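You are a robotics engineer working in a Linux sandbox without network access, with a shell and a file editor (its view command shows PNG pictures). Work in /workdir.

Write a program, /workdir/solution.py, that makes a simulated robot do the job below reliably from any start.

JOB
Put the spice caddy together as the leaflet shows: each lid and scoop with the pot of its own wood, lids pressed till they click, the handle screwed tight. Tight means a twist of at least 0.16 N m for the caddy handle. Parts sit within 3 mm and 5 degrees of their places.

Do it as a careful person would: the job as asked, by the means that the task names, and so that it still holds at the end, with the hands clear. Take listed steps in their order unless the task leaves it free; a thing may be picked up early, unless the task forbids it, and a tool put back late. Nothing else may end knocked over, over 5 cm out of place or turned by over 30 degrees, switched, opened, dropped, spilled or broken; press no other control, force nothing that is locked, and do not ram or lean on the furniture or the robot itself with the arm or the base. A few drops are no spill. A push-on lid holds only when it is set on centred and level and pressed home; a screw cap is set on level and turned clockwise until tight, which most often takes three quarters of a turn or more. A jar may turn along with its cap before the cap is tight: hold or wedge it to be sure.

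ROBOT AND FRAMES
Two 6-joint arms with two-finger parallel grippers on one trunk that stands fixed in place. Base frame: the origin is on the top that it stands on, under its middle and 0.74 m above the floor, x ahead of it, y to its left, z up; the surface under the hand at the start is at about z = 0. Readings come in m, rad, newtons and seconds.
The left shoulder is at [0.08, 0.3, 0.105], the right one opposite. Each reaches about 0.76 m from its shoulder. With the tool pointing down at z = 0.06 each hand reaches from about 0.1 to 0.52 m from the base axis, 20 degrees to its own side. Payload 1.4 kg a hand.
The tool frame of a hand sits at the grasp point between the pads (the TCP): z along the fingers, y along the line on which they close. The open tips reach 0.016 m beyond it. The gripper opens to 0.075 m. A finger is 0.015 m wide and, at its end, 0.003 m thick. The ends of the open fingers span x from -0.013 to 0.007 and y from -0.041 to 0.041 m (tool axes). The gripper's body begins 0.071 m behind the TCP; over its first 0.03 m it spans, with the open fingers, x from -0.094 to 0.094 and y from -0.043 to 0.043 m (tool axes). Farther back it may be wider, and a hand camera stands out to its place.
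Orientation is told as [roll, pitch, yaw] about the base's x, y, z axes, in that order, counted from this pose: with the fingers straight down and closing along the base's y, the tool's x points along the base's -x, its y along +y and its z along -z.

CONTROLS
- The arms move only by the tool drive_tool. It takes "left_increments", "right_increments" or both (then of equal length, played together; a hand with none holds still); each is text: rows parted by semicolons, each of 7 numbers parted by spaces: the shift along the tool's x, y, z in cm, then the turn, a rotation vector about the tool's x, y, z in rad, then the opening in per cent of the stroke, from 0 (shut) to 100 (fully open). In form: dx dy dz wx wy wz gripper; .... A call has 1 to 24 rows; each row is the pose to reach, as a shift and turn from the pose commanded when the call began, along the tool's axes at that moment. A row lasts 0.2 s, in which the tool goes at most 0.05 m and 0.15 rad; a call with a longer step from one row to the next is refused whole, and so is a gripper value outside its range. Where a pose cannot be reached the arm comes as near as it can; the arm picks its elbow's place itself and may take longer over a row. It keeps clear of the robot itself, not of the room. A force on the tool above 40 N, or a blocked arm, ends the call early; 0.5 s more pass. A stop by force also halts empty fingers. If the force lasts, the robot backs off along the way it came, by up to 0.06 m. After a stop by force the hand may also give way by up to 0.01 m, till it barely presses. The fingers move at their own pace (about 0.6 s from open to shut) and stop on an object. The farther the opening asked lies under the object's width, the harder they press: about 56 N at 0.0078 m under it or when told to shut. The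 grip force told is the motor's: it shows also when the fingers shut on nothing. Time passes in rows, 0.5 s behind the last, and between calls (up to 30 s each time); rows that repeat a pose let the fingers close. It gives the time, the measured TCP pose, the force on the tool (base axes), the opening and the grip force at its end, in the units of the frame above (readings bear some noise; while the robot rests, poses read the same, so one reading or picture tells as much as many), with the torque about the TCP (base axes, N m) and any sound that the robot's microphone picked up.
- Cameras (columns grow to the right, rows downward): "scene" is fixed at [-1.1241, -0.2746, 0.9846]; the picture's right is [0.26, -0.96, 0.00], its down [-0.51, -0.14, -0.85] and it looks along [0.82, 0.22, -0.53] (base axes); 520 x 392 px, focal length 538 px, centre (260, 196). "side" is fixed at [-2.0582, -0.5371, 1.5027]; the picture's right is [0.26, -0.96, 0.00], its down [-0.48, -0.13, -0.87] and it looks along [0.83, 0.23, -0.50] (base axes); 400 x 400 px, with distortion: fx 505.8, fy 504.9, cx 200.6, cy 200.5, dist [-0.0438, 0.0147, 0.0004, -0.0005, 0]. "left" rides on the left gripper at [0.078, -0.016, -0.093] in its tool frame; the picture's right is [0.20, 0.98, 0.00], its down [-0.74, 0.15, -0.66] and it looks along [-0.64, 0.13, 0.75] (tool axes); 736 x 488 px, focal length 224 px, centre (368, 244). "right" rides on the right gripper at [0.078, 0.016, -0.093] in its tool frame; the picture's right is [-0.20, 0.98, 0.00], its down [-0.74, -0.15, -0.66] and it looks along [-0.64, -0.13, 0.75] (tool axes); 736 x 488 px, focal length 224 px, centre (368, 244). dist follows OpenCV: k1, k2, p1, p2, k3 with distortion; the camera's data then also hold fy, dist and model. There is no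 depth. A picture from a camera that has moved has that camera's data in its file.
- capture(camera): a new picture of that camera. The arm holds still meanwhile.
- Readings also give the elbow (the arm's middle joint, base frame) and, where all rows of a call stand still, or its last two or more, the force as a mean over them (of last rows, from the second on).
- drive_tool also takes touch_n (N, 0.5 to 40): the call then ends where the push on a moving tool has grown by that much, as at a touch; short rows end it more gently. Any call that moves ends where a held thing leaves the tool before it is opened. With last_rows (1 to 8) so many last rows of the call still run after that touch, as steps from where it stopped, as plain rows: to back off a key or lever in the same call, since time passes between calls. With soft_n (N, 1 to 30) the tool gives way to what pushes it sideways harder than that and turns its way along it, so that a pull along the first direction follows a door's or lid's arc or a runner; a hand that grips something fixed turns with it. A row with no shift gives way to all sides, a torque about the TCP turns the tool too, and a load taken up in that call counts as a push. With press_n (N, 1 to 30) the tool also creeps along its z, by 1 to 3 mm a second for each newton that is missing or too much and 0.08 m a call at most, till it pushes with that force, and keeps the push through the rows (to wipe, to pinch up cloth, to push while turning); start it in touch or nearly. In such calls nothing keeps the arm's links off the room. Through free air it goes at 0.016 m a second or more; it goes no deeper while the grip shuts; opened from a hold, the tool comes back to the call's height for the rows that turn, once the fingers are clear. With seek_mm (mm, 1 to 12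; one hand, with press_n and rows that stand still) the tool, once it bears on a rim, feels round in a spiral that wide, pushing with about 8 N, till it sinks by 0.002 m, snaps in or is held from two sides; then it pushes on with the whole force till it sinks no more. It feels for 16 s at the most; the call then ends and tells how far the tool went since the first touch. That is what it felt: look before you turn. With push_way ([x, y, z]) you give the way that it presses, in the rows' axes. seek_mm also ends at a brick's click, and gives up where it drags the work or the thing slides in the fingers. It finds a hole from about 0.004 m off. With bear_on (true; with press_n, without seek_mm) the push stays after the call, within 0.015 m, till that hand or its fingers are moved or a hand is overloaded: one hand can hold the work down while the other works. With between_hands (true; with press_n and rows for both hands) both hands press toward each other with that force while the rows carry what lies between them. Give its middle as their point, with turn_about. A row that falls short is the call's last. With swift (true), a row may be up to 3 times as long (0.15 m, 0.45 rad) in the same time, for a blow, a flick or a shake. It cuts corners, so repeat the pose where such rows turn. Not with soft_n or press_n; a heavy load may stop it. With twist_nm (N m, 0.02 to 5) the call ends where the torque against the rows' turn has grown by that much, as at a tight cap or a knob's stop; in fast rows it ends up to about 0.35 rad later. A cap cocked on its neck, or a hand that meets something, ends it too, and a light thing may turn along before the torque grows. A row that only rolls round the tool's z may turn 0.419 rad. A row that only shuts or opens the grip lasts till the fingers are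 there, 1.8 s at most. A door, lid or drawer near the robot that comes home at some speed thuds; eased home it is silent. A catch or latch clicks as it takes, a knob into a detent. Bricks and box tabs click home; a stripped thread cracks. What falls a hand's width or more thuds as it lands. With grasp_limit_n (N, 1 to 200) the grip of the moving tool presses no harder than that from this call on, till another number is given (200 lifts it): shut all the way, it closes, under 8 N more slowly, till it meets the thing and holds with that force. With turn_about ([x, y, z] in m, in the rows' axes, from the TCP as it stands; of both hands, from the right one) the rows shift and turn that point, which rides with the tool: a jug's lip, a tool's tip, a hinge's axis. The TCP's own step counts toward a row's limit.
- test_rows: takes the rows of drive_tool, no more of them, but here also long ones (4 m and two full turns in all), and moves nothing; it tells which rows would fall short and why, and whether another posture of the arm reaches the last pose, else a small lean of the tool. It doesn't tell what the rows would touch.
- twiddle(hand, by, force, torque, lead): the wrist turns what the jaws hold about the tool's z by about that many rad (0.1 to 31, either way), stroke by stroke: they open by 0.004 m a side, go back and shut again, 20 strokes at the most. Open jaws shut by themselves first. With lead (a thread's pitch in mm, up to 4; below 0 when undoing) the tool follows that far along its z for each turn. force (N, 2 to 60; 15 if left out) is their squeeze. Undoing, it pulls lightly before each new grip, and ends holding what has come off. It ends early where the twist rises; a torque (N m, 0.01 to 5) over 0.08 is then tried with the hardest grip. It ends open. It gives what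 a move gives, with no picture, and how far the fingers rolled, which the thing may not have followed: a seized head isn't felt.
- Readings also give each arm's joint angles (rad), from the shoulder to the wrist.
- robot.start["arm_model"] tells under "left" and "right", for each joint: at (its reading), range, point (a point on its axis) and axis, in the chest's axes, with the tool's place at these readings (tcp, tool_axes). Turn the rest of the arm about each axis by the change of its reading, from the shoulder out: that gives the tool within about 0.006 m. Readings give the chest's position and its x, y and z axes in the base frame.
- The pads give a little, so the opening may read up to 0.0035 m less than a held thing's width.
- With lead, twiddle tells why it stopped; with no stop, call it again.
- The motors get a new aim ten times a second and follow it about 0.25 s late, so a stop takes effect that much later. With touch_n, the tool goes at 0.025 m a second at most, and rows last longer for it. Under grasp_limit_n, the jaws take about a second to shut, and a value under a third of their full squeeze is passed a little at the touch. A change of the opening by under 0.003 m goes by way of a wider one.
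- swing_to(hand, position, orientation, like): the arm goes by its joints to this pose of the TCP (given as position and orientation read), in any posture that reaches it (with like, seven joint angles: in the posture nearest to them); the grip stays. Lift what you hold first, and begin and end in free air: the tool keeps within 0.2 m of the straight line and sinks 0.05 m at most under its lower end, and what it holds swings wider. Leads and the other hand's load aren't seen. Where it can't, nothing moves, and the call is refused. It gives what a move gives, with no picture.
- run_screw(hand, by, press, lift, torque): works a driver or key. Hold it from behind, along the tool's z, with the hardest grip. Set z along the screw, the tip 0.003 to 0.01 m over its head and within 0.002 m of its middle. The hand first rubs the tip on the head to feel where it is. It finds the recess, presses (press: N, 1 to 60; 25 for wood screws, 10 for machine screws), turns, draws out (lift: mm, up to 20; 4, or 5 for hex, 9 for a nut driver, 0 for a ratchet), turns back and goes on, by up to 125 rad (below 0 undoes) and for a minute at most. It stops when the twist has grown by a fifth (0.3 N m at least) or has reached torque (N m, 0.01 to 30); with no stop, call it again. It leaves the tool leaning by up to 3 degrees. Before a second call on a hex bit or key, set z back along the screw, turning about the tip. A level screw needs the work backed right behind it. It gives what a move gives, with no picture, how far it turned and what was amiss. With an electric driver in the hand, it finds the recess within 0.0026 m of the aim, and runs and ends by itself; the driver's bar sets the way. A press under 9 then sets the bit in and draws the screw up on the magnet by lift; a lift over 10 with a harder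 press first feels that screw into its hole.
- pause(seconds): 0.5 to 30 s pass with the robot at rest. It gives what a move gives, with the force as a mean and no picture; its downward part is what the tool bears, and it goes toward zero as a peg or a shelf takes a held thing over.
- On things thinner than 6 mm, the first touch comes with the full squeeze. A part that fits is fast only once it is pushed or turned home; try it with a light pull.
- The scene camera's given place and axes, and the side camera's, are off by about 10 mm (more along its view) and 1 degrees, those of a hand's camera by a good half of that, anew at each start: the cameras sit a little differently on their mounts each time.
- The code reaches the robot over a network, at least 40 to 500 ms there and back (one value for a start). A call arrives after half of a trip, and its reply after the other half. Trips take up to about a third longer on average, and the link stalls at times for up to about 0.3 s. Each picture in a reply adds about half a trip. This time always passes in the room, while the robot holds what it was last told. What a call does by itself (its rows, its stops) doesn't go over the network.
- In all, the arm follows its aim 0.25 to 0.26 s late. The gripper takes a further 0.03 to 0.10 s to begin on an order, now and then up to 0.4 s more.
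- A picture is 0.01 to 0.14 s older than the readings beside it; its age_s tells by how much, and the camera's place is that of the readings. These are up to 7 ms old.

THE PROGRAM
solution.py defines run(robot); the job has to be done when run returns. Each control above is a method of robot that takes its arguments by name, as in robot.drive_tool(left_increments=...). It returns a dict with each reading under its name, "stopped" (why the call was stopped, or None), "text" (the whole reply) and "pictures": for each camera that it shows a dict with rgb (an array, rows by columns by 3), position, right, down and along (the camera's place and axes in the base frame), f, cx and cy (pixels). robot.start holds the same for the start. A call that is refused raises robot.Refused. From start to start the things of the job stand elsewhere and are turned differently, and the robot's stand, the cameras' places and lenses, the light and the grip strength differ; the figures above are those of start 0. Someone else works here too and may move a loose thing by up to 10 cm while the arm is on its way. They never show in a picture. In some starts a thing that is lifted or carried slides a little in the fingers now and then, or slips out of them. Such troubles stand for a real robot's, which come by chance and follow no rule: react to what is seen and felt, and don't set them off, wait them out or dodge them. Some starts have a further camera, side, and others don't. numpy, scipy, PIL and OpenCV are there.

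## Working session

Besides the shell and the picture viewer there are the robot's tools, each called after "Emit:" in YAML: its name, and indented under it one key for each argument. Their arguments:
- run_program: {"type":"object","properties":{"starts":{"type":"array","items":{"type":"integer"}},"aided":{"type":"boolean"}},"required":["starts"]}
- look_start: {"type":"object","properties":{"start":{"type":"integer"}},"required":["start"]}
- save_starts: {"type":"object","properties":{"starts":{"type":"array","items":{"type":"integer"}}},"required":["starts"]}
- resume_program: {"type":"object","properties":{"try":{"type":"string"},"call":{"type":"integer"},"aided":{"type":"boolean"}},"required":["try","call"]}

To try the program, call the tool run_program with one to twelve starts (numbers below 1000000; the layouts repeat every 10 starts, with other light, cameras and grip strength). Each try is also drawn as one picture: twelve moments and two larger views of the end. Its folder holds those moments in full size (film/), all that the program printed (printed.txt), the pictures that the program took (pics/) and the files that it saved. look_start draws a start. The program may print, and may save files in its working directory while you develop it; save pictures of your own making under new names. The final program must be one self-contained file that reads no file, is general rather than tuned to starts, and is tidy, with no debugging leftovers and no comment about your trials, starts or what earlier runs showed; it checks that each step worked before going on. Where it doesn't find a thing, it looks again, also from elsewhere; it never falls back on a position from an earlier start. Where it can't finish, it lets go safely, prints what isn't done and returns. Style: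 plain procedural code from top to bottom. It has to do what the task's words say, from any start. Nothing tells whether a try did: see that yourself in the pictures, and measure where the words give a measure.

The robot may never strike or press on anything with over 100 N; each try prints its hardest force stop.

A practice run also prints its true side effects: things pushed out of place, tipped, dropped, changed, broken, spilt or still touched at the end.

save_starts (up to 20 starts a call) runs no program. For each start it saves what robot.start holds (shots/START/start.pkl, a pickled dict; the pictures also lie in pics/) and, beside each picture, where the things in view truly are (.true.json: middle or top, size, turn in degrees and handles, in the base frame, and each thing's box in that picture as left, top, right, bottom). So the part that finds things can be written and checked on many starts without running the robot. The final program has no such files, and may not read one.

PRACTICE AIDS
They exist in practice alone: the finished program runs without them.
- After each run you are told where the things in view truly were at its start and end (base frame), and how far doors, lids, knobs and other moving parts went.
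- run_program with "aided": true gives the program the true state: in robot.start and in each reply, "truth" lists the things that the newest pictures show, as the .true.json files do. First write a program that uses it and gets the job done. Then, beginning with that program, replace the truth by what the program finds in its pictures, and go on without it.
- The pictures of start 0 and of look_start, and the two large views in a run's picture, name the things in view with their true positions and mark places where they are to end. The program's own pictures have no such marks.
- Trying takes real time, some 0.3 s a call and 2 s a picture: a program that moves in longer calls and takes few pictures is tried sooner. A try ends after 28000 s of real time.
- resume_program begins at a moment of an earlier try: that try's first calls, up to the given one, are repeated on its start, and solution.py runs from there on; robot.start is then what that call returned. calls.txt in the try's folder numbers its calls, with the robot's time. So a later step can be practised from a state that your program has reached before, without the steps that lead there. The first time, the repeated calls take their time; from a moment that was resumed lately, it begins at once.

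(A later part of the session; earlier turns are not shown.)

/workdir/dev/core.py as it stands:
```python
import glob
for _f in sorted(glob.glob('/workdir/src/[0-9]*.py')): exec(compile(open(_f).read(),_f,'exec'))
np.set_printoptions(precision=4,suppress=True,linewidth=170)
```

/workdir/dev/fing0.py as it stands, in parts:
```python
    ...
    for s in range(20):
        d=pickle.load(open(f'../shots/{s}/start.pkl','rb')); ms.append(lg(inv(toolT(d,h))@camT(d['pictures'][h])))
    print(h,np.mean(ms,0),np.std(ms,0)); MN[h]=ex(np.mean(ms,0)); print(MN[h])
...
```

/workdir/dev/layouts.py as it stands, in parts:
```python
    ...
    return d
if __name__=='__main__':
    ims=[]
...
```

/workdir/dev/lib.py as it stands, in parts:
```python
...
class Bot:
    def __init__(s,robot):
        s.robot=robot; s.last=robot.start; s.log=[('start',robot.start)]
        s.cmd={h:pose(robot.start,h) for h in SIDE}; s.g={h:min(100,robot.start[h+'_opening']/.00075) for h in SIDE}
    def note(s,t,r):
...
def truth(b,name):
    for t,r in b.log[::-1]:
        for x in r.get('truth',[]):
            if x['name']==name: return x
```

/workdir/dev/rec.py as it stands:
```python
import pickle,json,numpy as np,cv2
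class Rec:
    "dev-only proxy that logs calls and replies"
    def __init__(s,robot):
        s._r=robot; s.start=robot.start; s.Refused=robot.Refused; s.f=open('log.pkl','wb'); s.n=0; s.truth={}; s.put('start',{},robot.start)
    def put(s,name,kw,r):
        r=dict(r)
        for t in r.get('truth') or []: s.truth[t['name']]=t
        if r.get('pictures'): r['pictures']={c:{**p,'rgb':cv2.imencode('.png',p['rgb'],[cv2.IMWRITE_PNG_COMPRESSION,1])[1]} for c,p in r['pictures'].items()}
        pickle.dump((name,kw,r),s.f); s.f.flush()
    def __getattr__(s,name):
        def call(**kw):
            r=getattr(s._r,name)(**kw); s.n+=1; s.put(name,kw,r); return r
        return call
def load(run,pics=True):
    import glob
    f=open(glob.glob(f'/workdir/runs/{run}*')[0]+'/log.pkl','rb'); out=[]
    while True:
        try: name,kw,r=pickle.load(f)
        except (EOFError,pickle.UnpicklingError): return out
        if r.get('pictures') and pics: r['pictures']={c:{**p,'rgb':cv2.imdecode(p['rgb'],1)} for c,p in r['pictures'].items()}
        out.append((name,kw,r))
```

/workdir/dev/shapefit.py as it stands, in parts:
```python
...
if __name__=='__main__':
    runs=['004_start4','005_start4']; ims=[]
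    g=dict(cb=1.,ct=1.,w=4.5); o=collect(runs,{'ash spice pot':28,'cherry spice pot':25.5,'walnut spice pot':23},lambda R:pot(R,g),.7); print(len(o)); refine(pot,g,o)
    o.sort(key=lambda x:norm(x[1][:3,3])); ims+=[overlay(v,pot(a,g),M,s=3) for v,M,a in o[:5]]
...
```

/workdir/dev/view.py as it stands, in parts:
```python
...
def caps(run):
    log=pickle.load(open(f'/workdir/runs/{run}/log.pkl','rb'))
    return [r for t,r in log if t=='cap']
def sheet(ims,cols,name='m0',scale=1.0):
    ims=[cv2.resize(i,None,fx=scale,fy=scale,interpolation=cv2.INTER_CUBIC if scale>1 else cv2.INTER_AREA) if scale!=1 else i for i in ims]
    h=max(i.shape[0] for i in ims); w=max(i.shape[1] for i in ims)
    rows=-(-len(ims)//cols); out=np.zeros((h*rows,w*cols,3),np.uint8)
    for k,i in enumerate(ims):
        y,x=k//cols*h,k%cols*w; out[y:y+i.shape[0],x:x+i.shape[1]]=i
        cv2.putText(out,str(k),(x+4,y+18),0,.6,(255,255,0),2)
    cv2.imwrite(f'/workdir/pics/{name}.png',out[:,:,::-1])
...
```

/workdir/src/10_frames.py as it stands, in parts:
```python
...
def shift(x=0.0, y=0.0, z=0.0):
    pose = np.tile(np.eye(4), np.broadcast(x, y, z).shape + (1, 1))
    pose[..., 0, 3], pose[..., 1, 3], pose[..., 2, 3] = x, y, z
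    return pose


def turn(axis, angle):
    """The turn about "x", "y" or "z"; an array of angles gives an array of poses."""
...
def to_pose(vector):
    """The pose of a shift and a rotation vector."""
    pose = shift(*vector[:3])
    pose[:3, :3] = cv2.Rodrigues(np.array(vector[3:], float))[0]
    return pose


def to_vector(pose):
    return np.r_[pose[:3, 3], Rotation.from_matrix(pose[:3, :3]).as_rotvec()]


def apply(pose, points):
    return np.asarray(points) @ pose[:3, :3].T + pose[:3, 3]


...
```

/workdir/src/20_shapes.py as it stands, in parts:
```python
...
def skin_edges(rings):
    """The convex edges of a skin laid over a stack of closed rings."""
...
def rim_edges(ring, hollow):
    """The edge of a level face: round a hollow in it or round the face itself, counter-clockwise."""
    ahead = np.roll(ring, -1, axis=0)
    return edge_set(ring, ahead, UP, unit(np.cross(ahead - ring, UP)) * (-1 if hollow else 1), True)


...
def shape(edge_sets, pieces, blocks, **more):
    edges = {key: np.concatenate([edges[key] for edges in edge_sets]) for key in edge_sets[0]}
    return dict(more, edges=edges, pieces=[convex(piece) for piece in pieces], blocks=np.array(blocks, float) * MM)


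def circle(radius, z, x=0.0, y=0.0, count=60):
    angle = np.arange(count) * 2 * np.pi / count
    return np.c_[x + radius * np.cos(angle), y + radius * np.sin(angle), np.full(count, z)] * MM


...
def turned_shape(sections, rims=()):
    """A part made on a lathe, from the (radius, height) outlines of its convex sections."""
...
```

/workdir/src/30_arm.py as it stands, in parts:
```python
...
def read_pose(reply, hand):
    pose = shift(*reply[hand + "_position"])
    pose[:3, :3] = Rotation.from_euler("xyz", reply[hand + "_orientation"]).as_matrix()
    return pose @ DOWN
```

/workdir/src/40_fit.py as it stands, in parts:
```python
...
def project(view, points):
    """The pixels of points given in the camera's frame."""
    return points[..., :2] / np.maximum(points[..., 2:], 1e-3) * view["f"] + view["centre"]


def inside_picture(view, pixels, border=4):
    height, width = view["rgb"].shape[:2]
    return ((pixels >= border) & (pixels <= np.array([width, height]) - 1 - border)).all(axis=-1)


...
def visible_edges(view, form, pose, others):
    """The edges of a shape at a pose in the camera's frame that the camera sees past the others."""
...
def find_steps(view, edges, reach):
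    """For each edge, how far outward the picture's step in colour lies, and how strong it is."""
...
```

```bash
cd /workdir/dev; cat > data.py <<'E'
from core import *
from rec import load
from view import sheet
def shots(run):
    "hand pictures with the last readings and the truth known so far"
    out=[]; last=None; truth={}
    for k,(name,kw,r) in enumerate(load(run)):
        for t in r.get('truth') or []: truth[t['name']]=t
        if 'left_position' in r: last=r
        if name=='capture' or name=='start':
            for h,p in r['pictures'].items():
                if h in SIDES: out.append(dict(hand=h,pic=p,state=last,truth=dict(truth),call=k,seen=r.get('truth')))
    return out
def tpose(t): return shift(*t['centre'][:2],t['centre'][2]-t['size'][2]/2)@turn('z',t['yaw']*DEG)
E
python - <<'E'
from data import *
s=shots('006_start20')[2:]
sheet([x['pic']['rgb'][::-1,::-1].copy() for x in s[:6]+s[8:12]],3,scale=.88)
E
```

```text
(no output)
```

View /workdir/pics/m0.png

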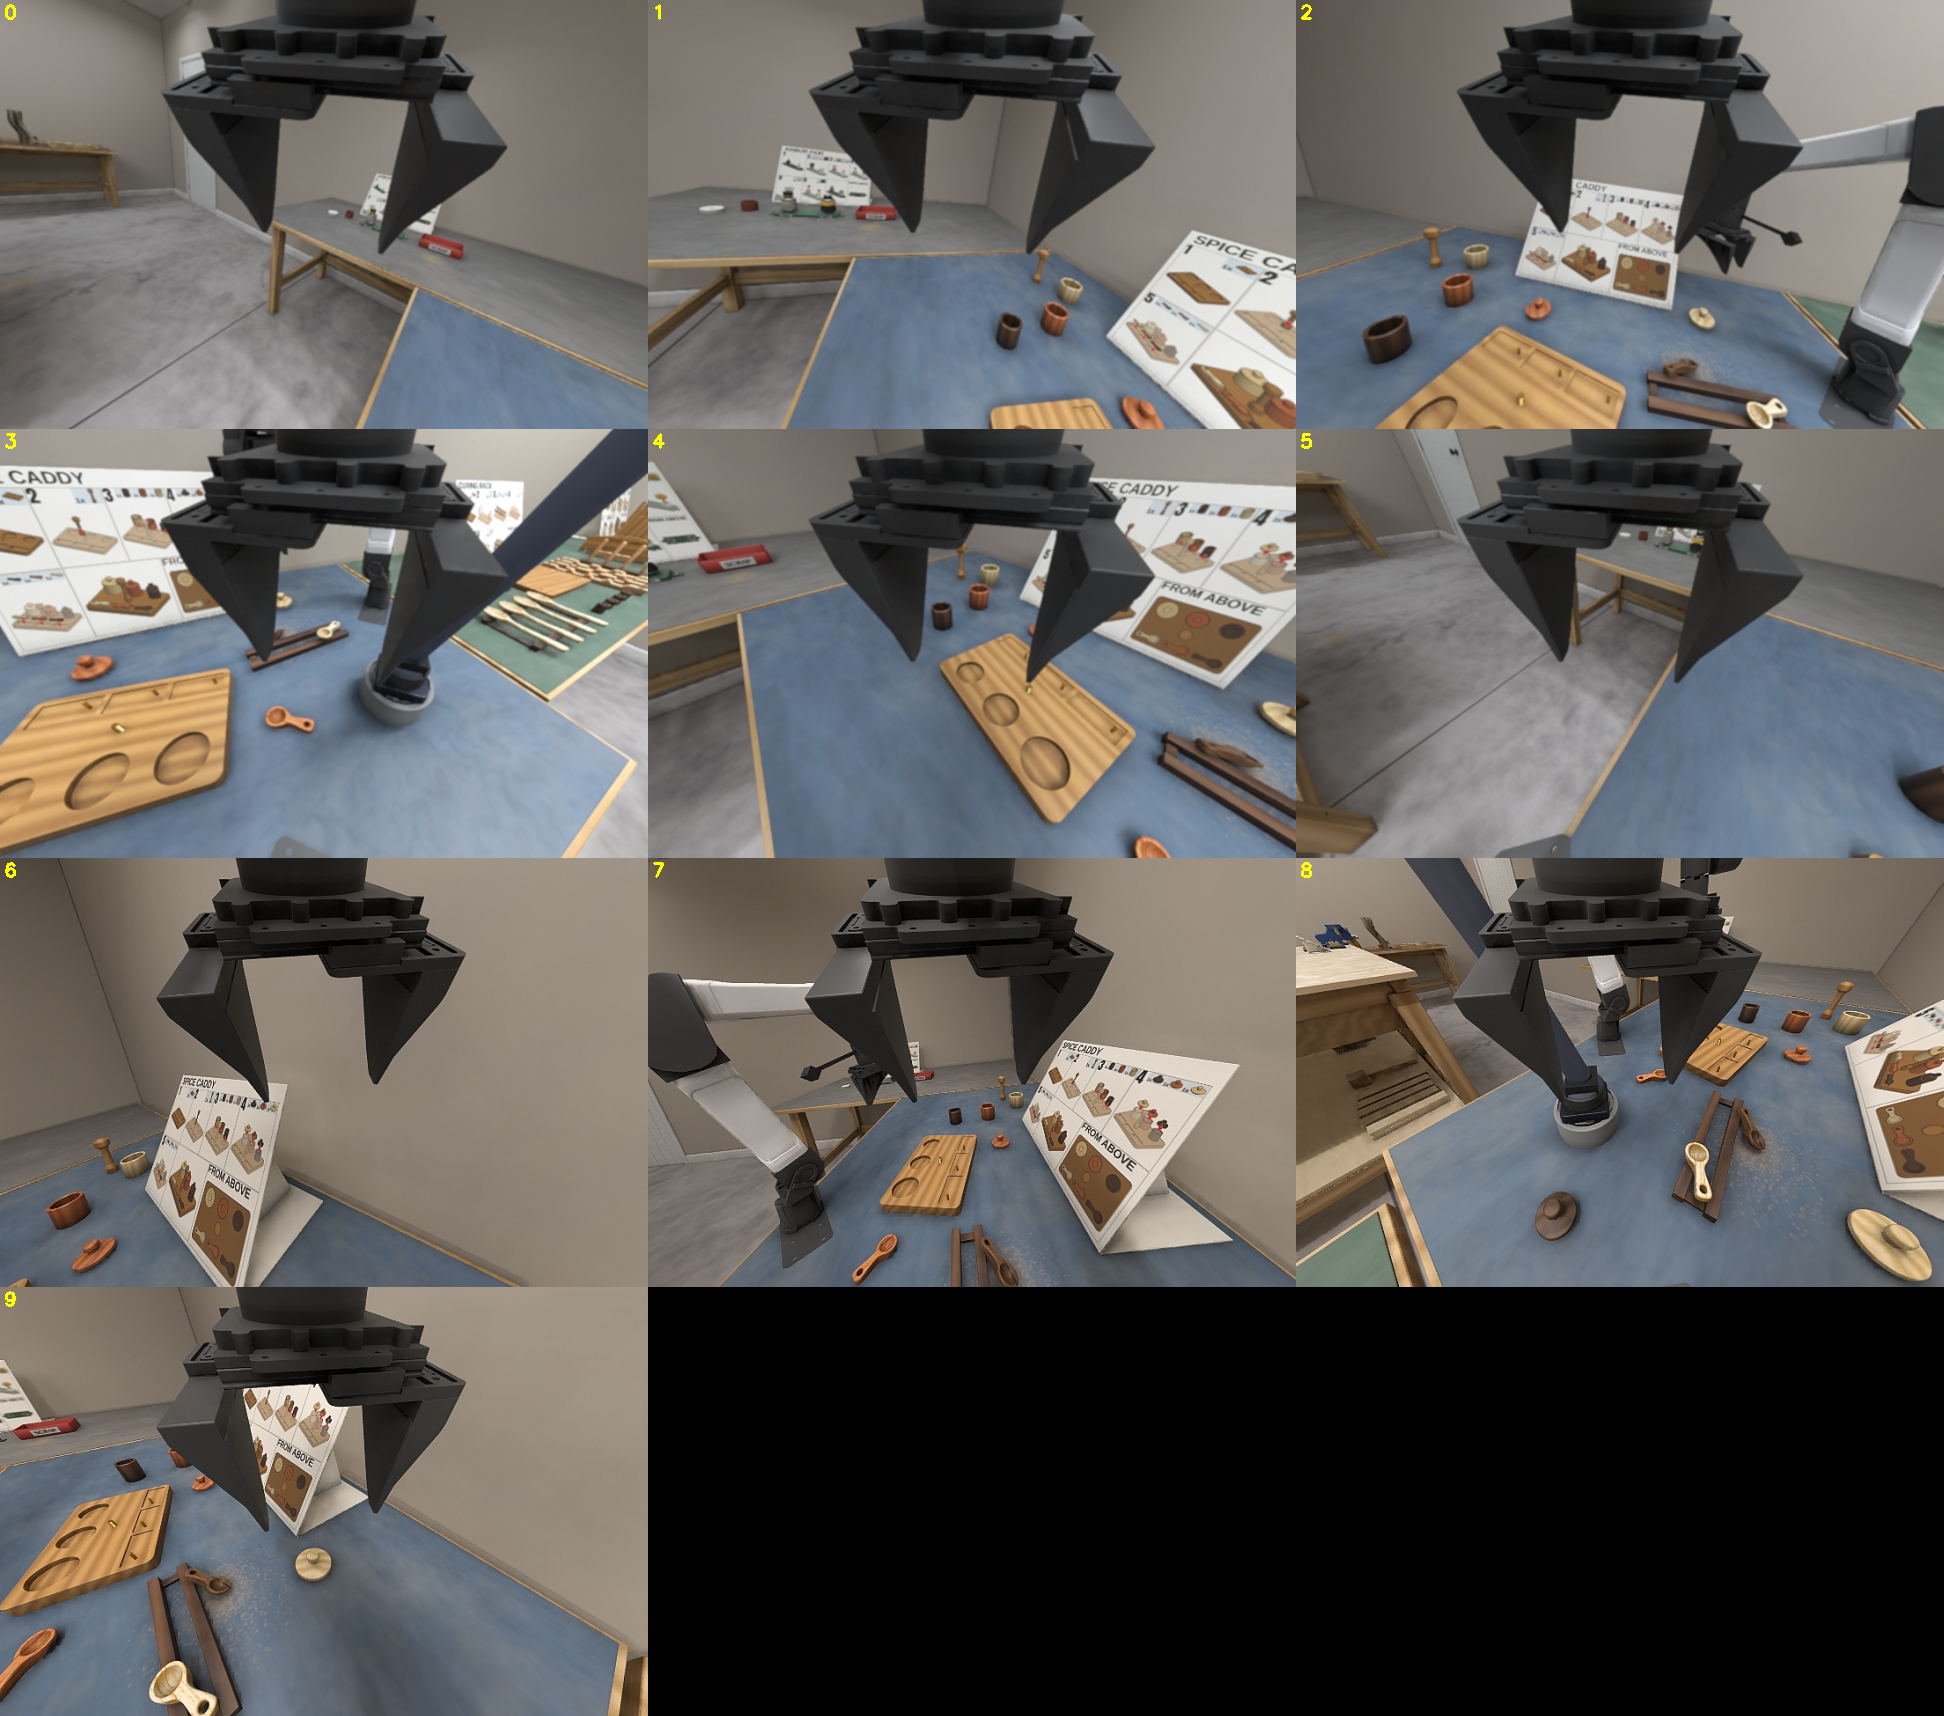

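```bash
cd /workdir/dev; cat > bundle.py <<'E'
from data import *
from scipy.spatial import cKDTree
def mkview(p): return dict(rgb=p['rgb'].astype(np.float32),f=p['f'],centre=np.array([p['cx'],p['cy']])-.5)
def camT(p):
    T=shift(*p['position']); u,_,v=np.linalg.svd(np.array([p['right'],p['down'],p['along']]).T); T[:3,:3]=u@v; return T
def overlay(v,form,pose,others=(),s=5,pad=12):
    e=visible_edges(v,form,pose,others); u=e['pixels']
    x0,y0=np.maximum(u.min(0).astype(int)-pad,0); x1,y1=u.max(0).astype(int)+pad
    im=cv2.resize((255*(v['rgb'][y0:y1,x0:x1]/255).clip(0,1)**.7).astype(np.uint8),None,fx=s,fy=s,interpolation=cv2.INTER_CUBIC)
    for q,l in zip((u-[x0,y0]+.5)*s-.5,e['lit']): cv2.circle(im,(int(q[0]*16),int(q[1]*16)),16,(255,0,255) if l else (0,255,0),-1,cv2.LINE_AA,4)
    return im[::-1,::-1].copy()
def bundle(make,g,groups,spread,reaches=(3,2,2,2),ps=1.0,fixed=(),low={}):
    "groups: dict(guess,pose,obs=[(view,arg,others)]); joint linearised solve for shape and poses"
    keys=[k for k in g if k not in fixed]; g0=dict(g); Pr=np.diag(1/np.array(spread)**2)
    for reach in reaches:
        A=np.eye(len(keys))/ps**2; b=np.array([(g0[k]-g[k])/ps**2 for k in keys]); forms={}; back=[]; res=[]
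        for G in groups:
            pose=G['pose']; Hp=Pr.copy(); bp=-Pr@to_vector(inv(G['guess'])@pose); Hs=0
            for v,arg,oth in G['obs']:
                if arg not in forms: forms[arg]=[make(arg,g)]+[make(arg,{**g,k:g[k]+.002}) for k in keys]
                F=forms[arg]; e=visible_edges(v,F[0],pose,oth); off,st=find_steps(v,e,reach); w=e['weight']*np.clip((st-3)/12,0,1)/(1+(off/(.25*reach))**2); res+=list(np.abs(off[st>5]))
                def d(X,P): return dot(project(v,apply(P,X))-e['pixels'],e['outward'])
                Jp=np.array([d(e['at'],pose@to_pose(np.eye(6)[i]*1e-5))/1e-5 for i in range(6)]).T; Js=[]
                for f in F[1:]:
                    if len(f['edges']['at'])==len(F[0]['edges']['at']): x=d(f['edges']['at'][e['index']],pose)/.002
                    else: x=d(f['edges']['at'][cKDTree(f['edges']['at']).query(e['at'])[1]],pose)/.002
                    Js.append(np.where(np.abs(x)<8,x,0))
                Js=np.array(Js).T
                Hp+=Jp.T@(Jp*w[:,None]); Hs=Hs+Js.T@(Jp*w[:,None]); bp+=Jp.T@(w*off); A+=Js.T@(Js*w[:,None]); b+=Js.T@(w*off)
            K=Hs@inv(Hp); A-=K@Hs.T; b-=K@bp; back.append((Hp,Hs,bp))
        dx=np.linalg.solve(A,b)
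        for k,x in zip(keys,dx): g[k]=max(low.get(k,-1e9),round(float(g[k]+x),2))
        for G,(Hp,Hs,bp) in zip(groups,back): G['pose']=G['pose']@to_pose(np.linalg.solve(Hp,bp-Hs.T@dx))
        print(reach,round(float(np.median(res)),3),end='; ')
    print(); print(g); print('sd',dict(zip(keys,np.sqrt(np.diag(inv(A))).round(2).tolist())))
    return g
E
cat > fing1.py <<'E'
from bundle import *
import pickle
def fingers(opening,g):
    cuts=[(-50,g['f3'],g['r3'],g['i3'],g['j3'],g['o3']),(g['z2'],g['f2'],g['r2'],g['i2'],g['j2'],g['o2']),(g['z1'],g['f1'],g['r1'],g['i1'],g['j1'],g['o1']),(g['z0'],g['f0'],g['r0'],g['i0'],g['i0'],g['o0'])]
    sets=[];pieces=[]
    for side in (1,-1):
        rings=np.array([[(f,i,z),(f,o,z),(r,min(o,j+3),z),(r,j,z)] for z,f,r,i,j,o in cuts],float)
        rings[...,1]=(rings[...,1]+opening/2)*side
        rings=np.concatenate([np.linspace(a,b,n,endpoint=False) for a,b,n in zip(rings,rings[1:],(20,10,3))]+[rings[-1:],rings[-1:].mean(1,keepdims=True).repeat(4,1)])[:,::side]*MM
        sets+=skin_edges(rings); pieces+=[rings[20:]]
    return shape(sets,pieces,[])
g=dict(f3=5,r3=-75,i3=3,j3=3,o3=25,z2=-9,f2=5,r2=-30,i2=.5,j2=1,o2=8.5,z1=11,f1=5,r1=-10,i1=0,j1=0,o1=3.5,z0=16,f0=4,r0=-4,i0=0,o0=2)
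groups=[]
for s in range(20,30):
    S=shots(f'006_start{s}')
    for h in SIDES:
        X=[x for x in S if x['hand']==h]; M=inv(camT(X[0]['pic']))@read_pose(X[0]['state'],h)
        obs=[(mkview(x['pic']),75 if x['state'][h+'_opening']>.07 else round(x['state'][h+'_opening']*1000,1),()) for x in (X[0],X[2],X[-2])]
        groups.append(dict(guess=M,pose=M,obs=obs,hand=h))
for s in range(20):
    d=pickle.load(open(f'../shots/{s}/start.pkl','rb'))
    for h in SIDES:
        M=inv(camT(d['pictures'][h]))@read_pose(d,h); groups.append(dict(guess=M,pose=M,obs=[(mkview(d['pictures'][h]),75,())],hand=h))
F=fingers(75,g); sp=[.004]*3+[.01]*3
for G in groups:
    rs=[fit(G['obs'][0][0],F,G['guess'],sp,reaches=(20,14,9,5,4),start=G['guess']@shift(dx,dy)) for dx,dy in ((0,0),(.005,0),(-.005,0),(0,.005),(0,-.005))]
    G['pose']=max(rs,key=lambda r:r['count'])['pose']
bundle(fingers,g,groups,sp,(6,5,4,3,3,2,2,2),ps=3,fixed=('i2','i1'))
E=np.array([to_vector(inv(G['pose'])@G['guess']) for G in groups]); print(E.mean(0),E.std(0))
E=np.array([to_vector(G['guess']@inv(G['pose'])) for G in groups]); print('cam frame',E.mean(0),E.std(0),np.abs(E).max(0))
sheet([overlay(G['obs'][k][0],fingers(G['obs'][k][1],g),G['pose'],s=2.5) for G in groups[2:4] for k in (1,2)],2)
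E
export OMP_NUM_THREADS=1 OPENBLAS_NUM_THREADS=1; time python fing1.py
```

```text
6 0.57; 5 0.147; 4 0.085; 3 0.079; 3 0.076; 2 0.075; 2 0.073; 2 0.073; 
{'f3': 5.42, 'r3': -64.66, 'i3': 3.43, 'j3': 3.27, 'o3': 23.19, 'z2': -12.51, 'f2': 5.43, 'r2': -30.35, 'i2': 0.5, 'j2': 0.93, 'o2': 7.51, 'z1': 2.88, 'f1': 5.27, 'r1': -16.51, 'i1': 0, 'j1': 0.04, 'o1': 4.86, 'z0': 14.68, 'f0': 5.24, 'r0': -5.47, 'i0': 0.06, 'o0': 2.78}
sd {'f3': 0.48, 'r3': 0.73, 'i3': 0.33, 'j3': 0.08, 'o3': 0.23, 'z2': 0.52, 'f2': 0.47, 'r2': 0.53, 'j2': 0.05, 'o2': 0.07, 'z1': 0.97, 'f1': 0.48, 'r1': 0.89, 'j1': 0.07, 'o1': 0.17, 'z0': 0.53, 'f0': 0.49, 'r0': 0.56, 'i0': 0.07, 'o0': 0.09}
[-0.0001  0.0003  0.0007 -0.0008  0.0002 -0.0008] [0.0046 0.0037 0.005  0.006  0.0048 0.0048]
cam frame [ 0.0002 -0.0003  0.0006  0.0003  0.001  -0.0001] [0.0035 0.0033 0.006  0.0051 0.0051 0.0055] [0.0087 0.0078 0.0183 0.0144 0.0163 0.0141]
real	0m14.563s
user	0m10.565s
sys	0m2.801s
```

View /workdir/pics/m0.png

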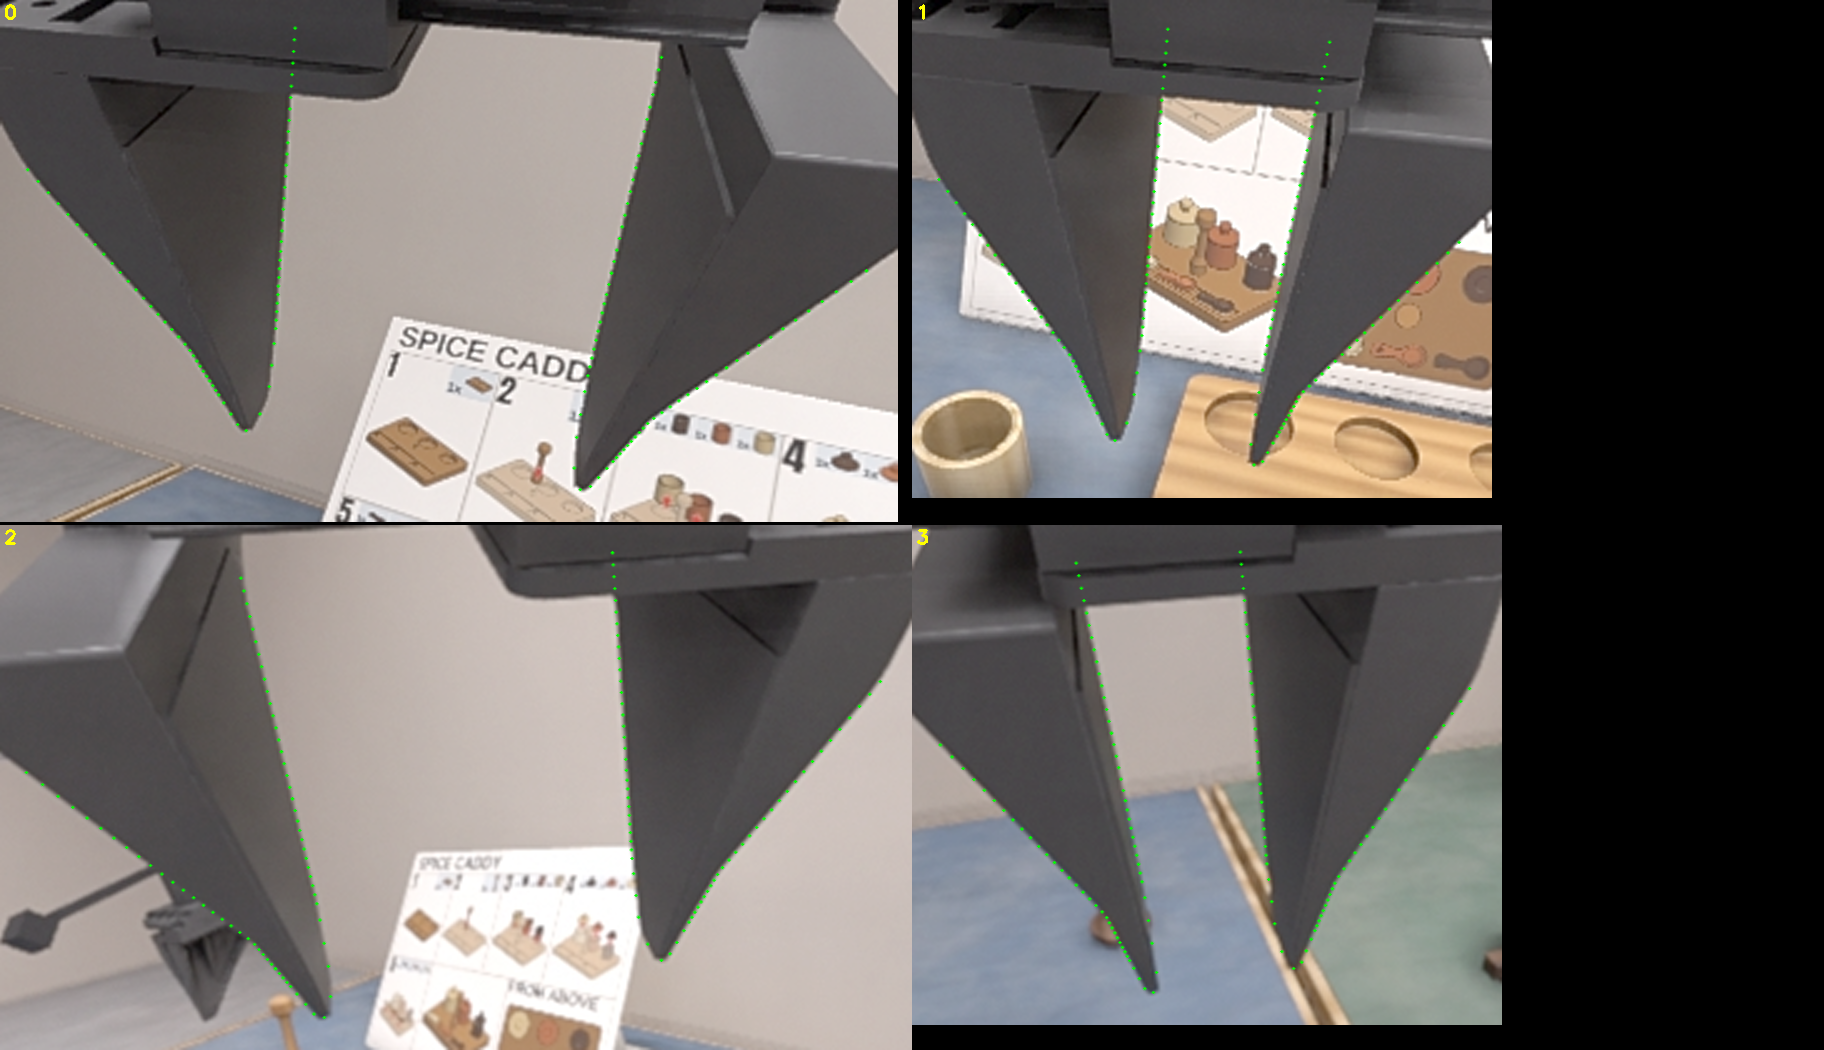

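```bash
cd /workdir/dev; python - <<'E'
from bundle import *
from view import caps
ims=[]
for r in caps('005_start4')[:13]:
    p=r['pictures'][r['cam']]; v=mkview(p)
    for t in r['truth']:
        if 'spice scoop' in t['name']:
            M=inv(camT(p))@tpose(t); u=project(v,M[:3,3]).astype(int)
            if norm(M[:3,3])<.17 and inside_picture(v,u,20):
                x0,y0=max(u[0]-95,0),max(u[1]-75,0); c=p['rgb'][y0:y0+150,x0:x0+190]; ims.append(cv2.resize((255*(c/255)**.7).astype(np.uint8),None,fx=2.5,fy=2.5,interpolation=cv2.INTER_CUBIC)[::-1,::-1].copy())
sheet(ims,4)
E
```

```text
(no output)
```

View /workdir/pics/m0.png

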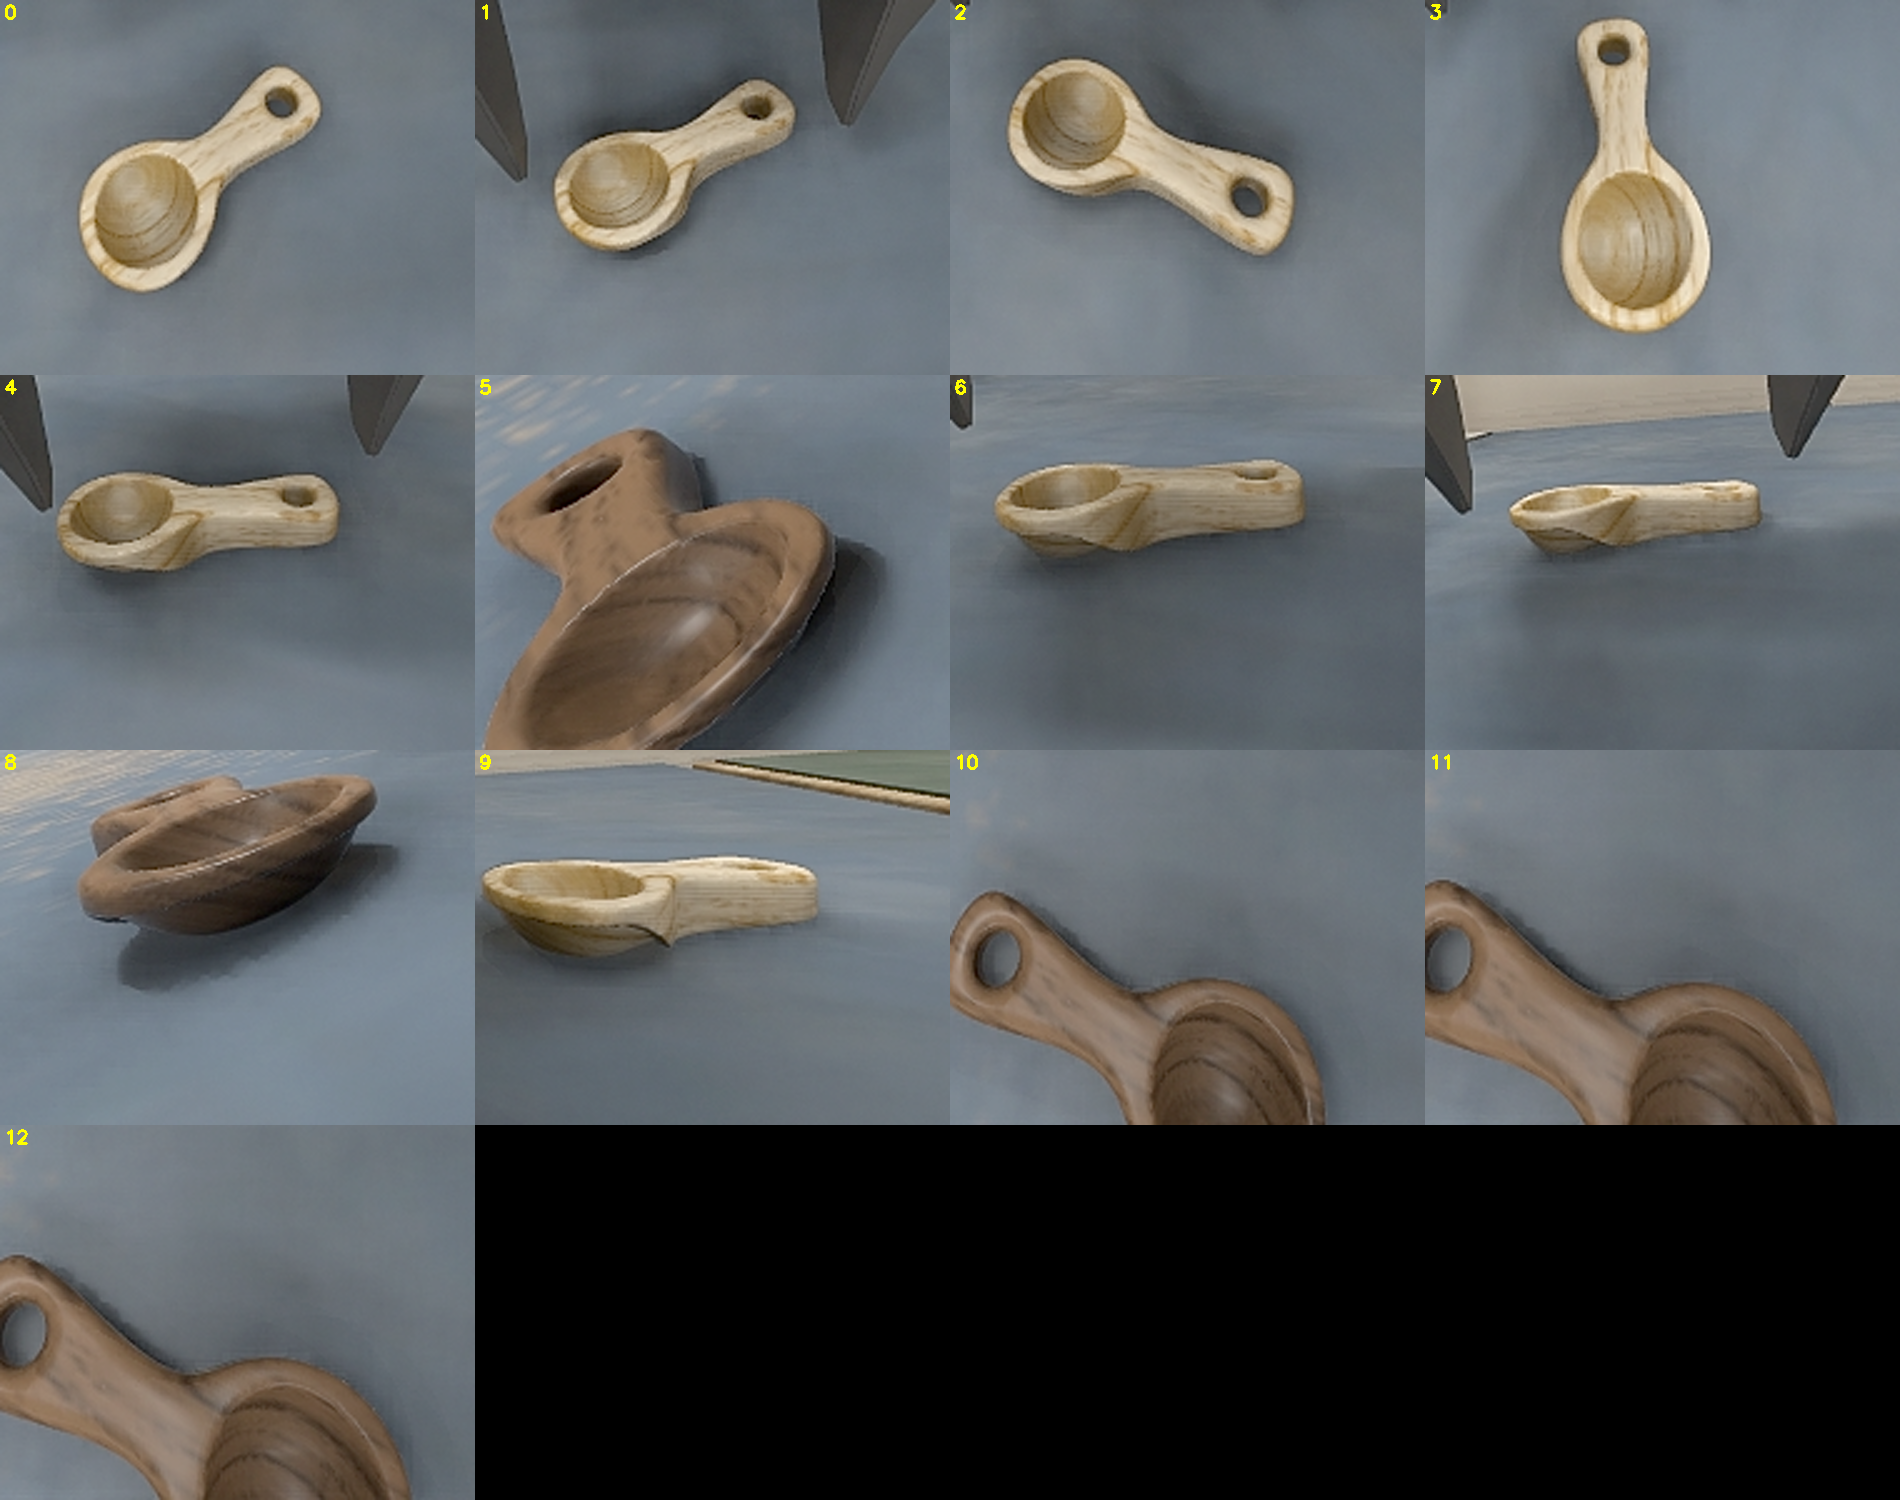

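```bash
cd /workdir/dev; cat > shape2.py <<'E'
from bundle import *
from view import caps
import sys
def rings_of(outline,x=0): return np.array([circle(r,z,x,count=48) for r,z in outline])
def scoop(a,g):
    st=[(-34.5,g['w0'],2),(-33.7,g['w1'],.6),(-31,g['w2'],0),(-26,g['w3'],0),(-20,g['w4'],0),(-12,g['w5'],0),(-4,g['w6'],0),(1,g['w7'],0),(5,g['w8'],0),(10,g['w9'],0)]
    an=np.array([0,45,90,90,135,180,180,225,270,270,315,360])*DEG; sy=np.repeat([1,-1,-1,1],3); sz=np.repeat([1,1,-1,-1],3); c=g['c']
    R=[]
    for x,w,ins in st:
        t=g['t0']+(g['t1']-g['t0'])*(x+30)/35-ins; b=g['b0']+(g['b1']-g['b0'])*(x+30)/35+ins
        R.append(np.c_[np.full(12,x),sy*(w-c)+c*np.cos(an),(t+b)/2+sz*((t-b)/2-c)+c*np.sin(an)])
    R=np.array(R); R=np.concatenate([R[:1].mean(1,keepdims=True).repeat(12,1)]+[np.linspace(p,q,n,endpoint=False) for p,q,n in zip(R,R[1:],(1,1,2,3,4,4,2,2,2))]+[R[-1:]])*MM
    bowl=rings_of([(0,0),(g['r0'],0),(g['r1'],2),(g['r2'],5),(g['r3'],g['z3']),(15,g['z4']),(g['r5'],13.4),(g['r6'],14),(0,14)],19.5)
    return shape(skin_edges(R)+skin_edges(bowl)+[rim_edges(circle(g['ri'],g['zi'],19.5,count=36),True),rim_edges(circle(g['rh'],g['zh'],g['xh'],count=16),True)],[R[:16],R[15:],bowl],[],grazing=-1)
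def pot(R,g): return turned_shape([[(R-g['cb'],0),(R,g['cb']),(R,50-g['ct']),(R-g['ct'],50)]],[rim_edges(circle(R-g['w'],50),True)])
def lid(R,g): return turned_shape([[(R-g['p0'],0),(R-g['p1'],g['d0'])],[(R-g['c0'],g['d0']),(R,g['d0']+g['c0']),(R,g['d1']-g['c1']),(R-g['c1'],g['d1'])],[(g['s'],g['d1']),(g['s'],g['k0'])],[(g['s'],g['k0']),(g['k'],g['k1']),(g['k'],g['k2']),(g['kt'],32)]])
def collect(names,form,minsup=.6,maxd=.3,spread=(.02,.02,.006,.04,.04,1e-4)):
    out=[]
    for run in ['004_start4','005_start4']:
        for r in caps(run):
            if r['cam'] not in SIDES: continue
            p=r['pictures'][r['cam']]; v=mkview(p)
            for t in r['truth']:
                if t['name'] not in names: continue
                M=inv(camT(p))@tpose(t); arg=names[t['name']]
                if norm(M[:3,3])>maxd or not inside_picture(v,project(v,M[:3,3]),20): continue
                F=form(arg); best=max((fit(v,F,M,spread,reaches=(14,9,5,3,3),start=M@shift(dx,dy)) for dx,dy in [(0,0),(.008,0),(-.008,0),(0,.008),(0,-.008)]),key=lambda x:x['support'])
                if best['support']>minsup and best['count']>25: out.append(dict(guess=M,pose=best['pose'],obs=[(v,arg,())]))
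    print(len(out)); return sorted(out,key=lambda G:norm(G['pose'][:3,3]))
def show(Gs,make,g,s): return [overlay(G['obs'][0][0],make(G['obs'][0][1],g),G['pose'],s=s)[:380,:480] for G in Gs]
if __name__=='__main__':
    W=('ash','cherry','walnut'); ims=[]
    g=dict(w0=3,w1=5.5,w2=7.5,w3=8,w4=7,w5=5.5,w6=5.2,w7=6,w8=8,w9=11,c=2.2,t0=13,t1=13.5,b0=2,b1=2,r0=5,r1=9,r2=12,r3=14,z3=10,z4=12,r5=14.4,r6=13.3,ri=11.3,zi=13.7,rh=3.5,zh=12.5,xh=-25.5)
    sp=(.02,.02,.01,.05,.05,.06)
    G=collect({w+' spice scoop':0 for w in W},lambda a:scoop(a,g),.5,.22,sp); bundle(scoop,g,G,sp,(4,3,3,2,2,2),ps=1,low=dict(c=1)); ims+=show(G[2:14],scoop,g,3.5)
    sp=(.02,.02,.01,.05,.05,1e-4)
    g=dict(cb=1.5,ct=1.,w=5); G=collect({w+' spice pot':r for w,r in zip(W,(28,25.5,23))},lambda a:pot(a,g),.7); bundle(pot,g,G,sp,low=dict(ct=.3)); ims+=show(G[:2],pot,g,2.5)
    g=dict(p0=5.5,p1=5.,d0=7.,c0=.8,d1=13,c1=1.5,s=6.6,k0=19.,k=9.1,k1=22.,k2=30.,kt=6.4); G=collect({w+' pot lid':r for w,r in zip(W,(28,25.5,23))},lambda a:lid(a,g),.6); bundle(lid,g,G,sp,low=dict(c0=.3,c1=.3),fixed=('p1',)); ims+=show(G[:6],lid,g,3)
    sheet(ims,4)
E
export OMP_NUM_THREADS=1 OPENBLAS_NUM_THREADS=1; time python shape2.py
```

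```text
21
4 0.666; 3 0.538; 3 0.486; 2 0.431; 2 0.403; 2 0.38; 
{'w0': 2.84, 'w1': 5.36, 'w2': 7.91, 'w3': 7.93, 'w4': 7.24, 'w5': 5.68, 'w6': 4.79, 'w7': 5.9, 'w8': 7.93, 'w9': 11.62, 'c': 1.55, 't0': 11.37, 't1': 14.51, 'b0': 0.78, 'b1': 0.51, 'r0': 4.88, 'r1': 8.84, 'r2': 11.69, 'r3': 13.93, 'z3': 9.99, 'z4': 12.3, 'r5': 14.98, 'r6': 13.51, 'ri': 11.92, 'zi': 13.66, 'rh': 3.64, 'zh': 11.0, 'xh': -26.12}
sd {'w0': 0.84, 'w1': 0.39, 'w2': 0.15, 'w3': 0.11, 'w4': 0.1, 'w5': 0.1, 'w6': 0.13, 'w7': 0.46, 'w8': 0.45, 'w9': 0.26, 'c': 0.37, 't0': 0.37, 't1': 0.24, 'b0': 0.43, 'b1': 0.31, 'r0': 0.63, 'r1': 0.3, 'r2': 0.17, 'r3': 0.45, 'z3': 0.92, 'z4': 0.41, 'r5': 0.09, 'r6': 0.64, 'ri': 0.06, 'zi': 0.15, 'rh': 0.42, 'zh': 0.37, 'xh': 0.51}
8
3 0.166; 2 0.138; 2 0.12; 2 0.116; 
{'cb': 1.59, 'ct': 0.3, 'w': 5.11}
sd {'cb': 0.24, 'ct': 0.18, 'w': 0.08}
24
3 0.433; 2 0.453; 2 0.453; 2 0.446; 
{'p0': 5.33, 'p1': 5.0, 'd0': 7.56, 'c0': 0.3, 'd1': 12.2, 'c1': 1.33, 's': 6.74, 'k0': 19.02, 'k': 9.2, 'k1': 22.46, 'k2': 30.22, 'kt': 6.6}
sd {'p0': 0.22, 'd0': 0.43, 'c0': 0.5, 'd1': 0.44, 'c1': 0.42, 's': 0.1, 'k0': 0.55, 'k': 0.06, 'k1': 0.32, 'k2': 0.26, 'kt': 0.58}
real	0m9.595s
user	0m8.300s
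sys	0m1.192s
```

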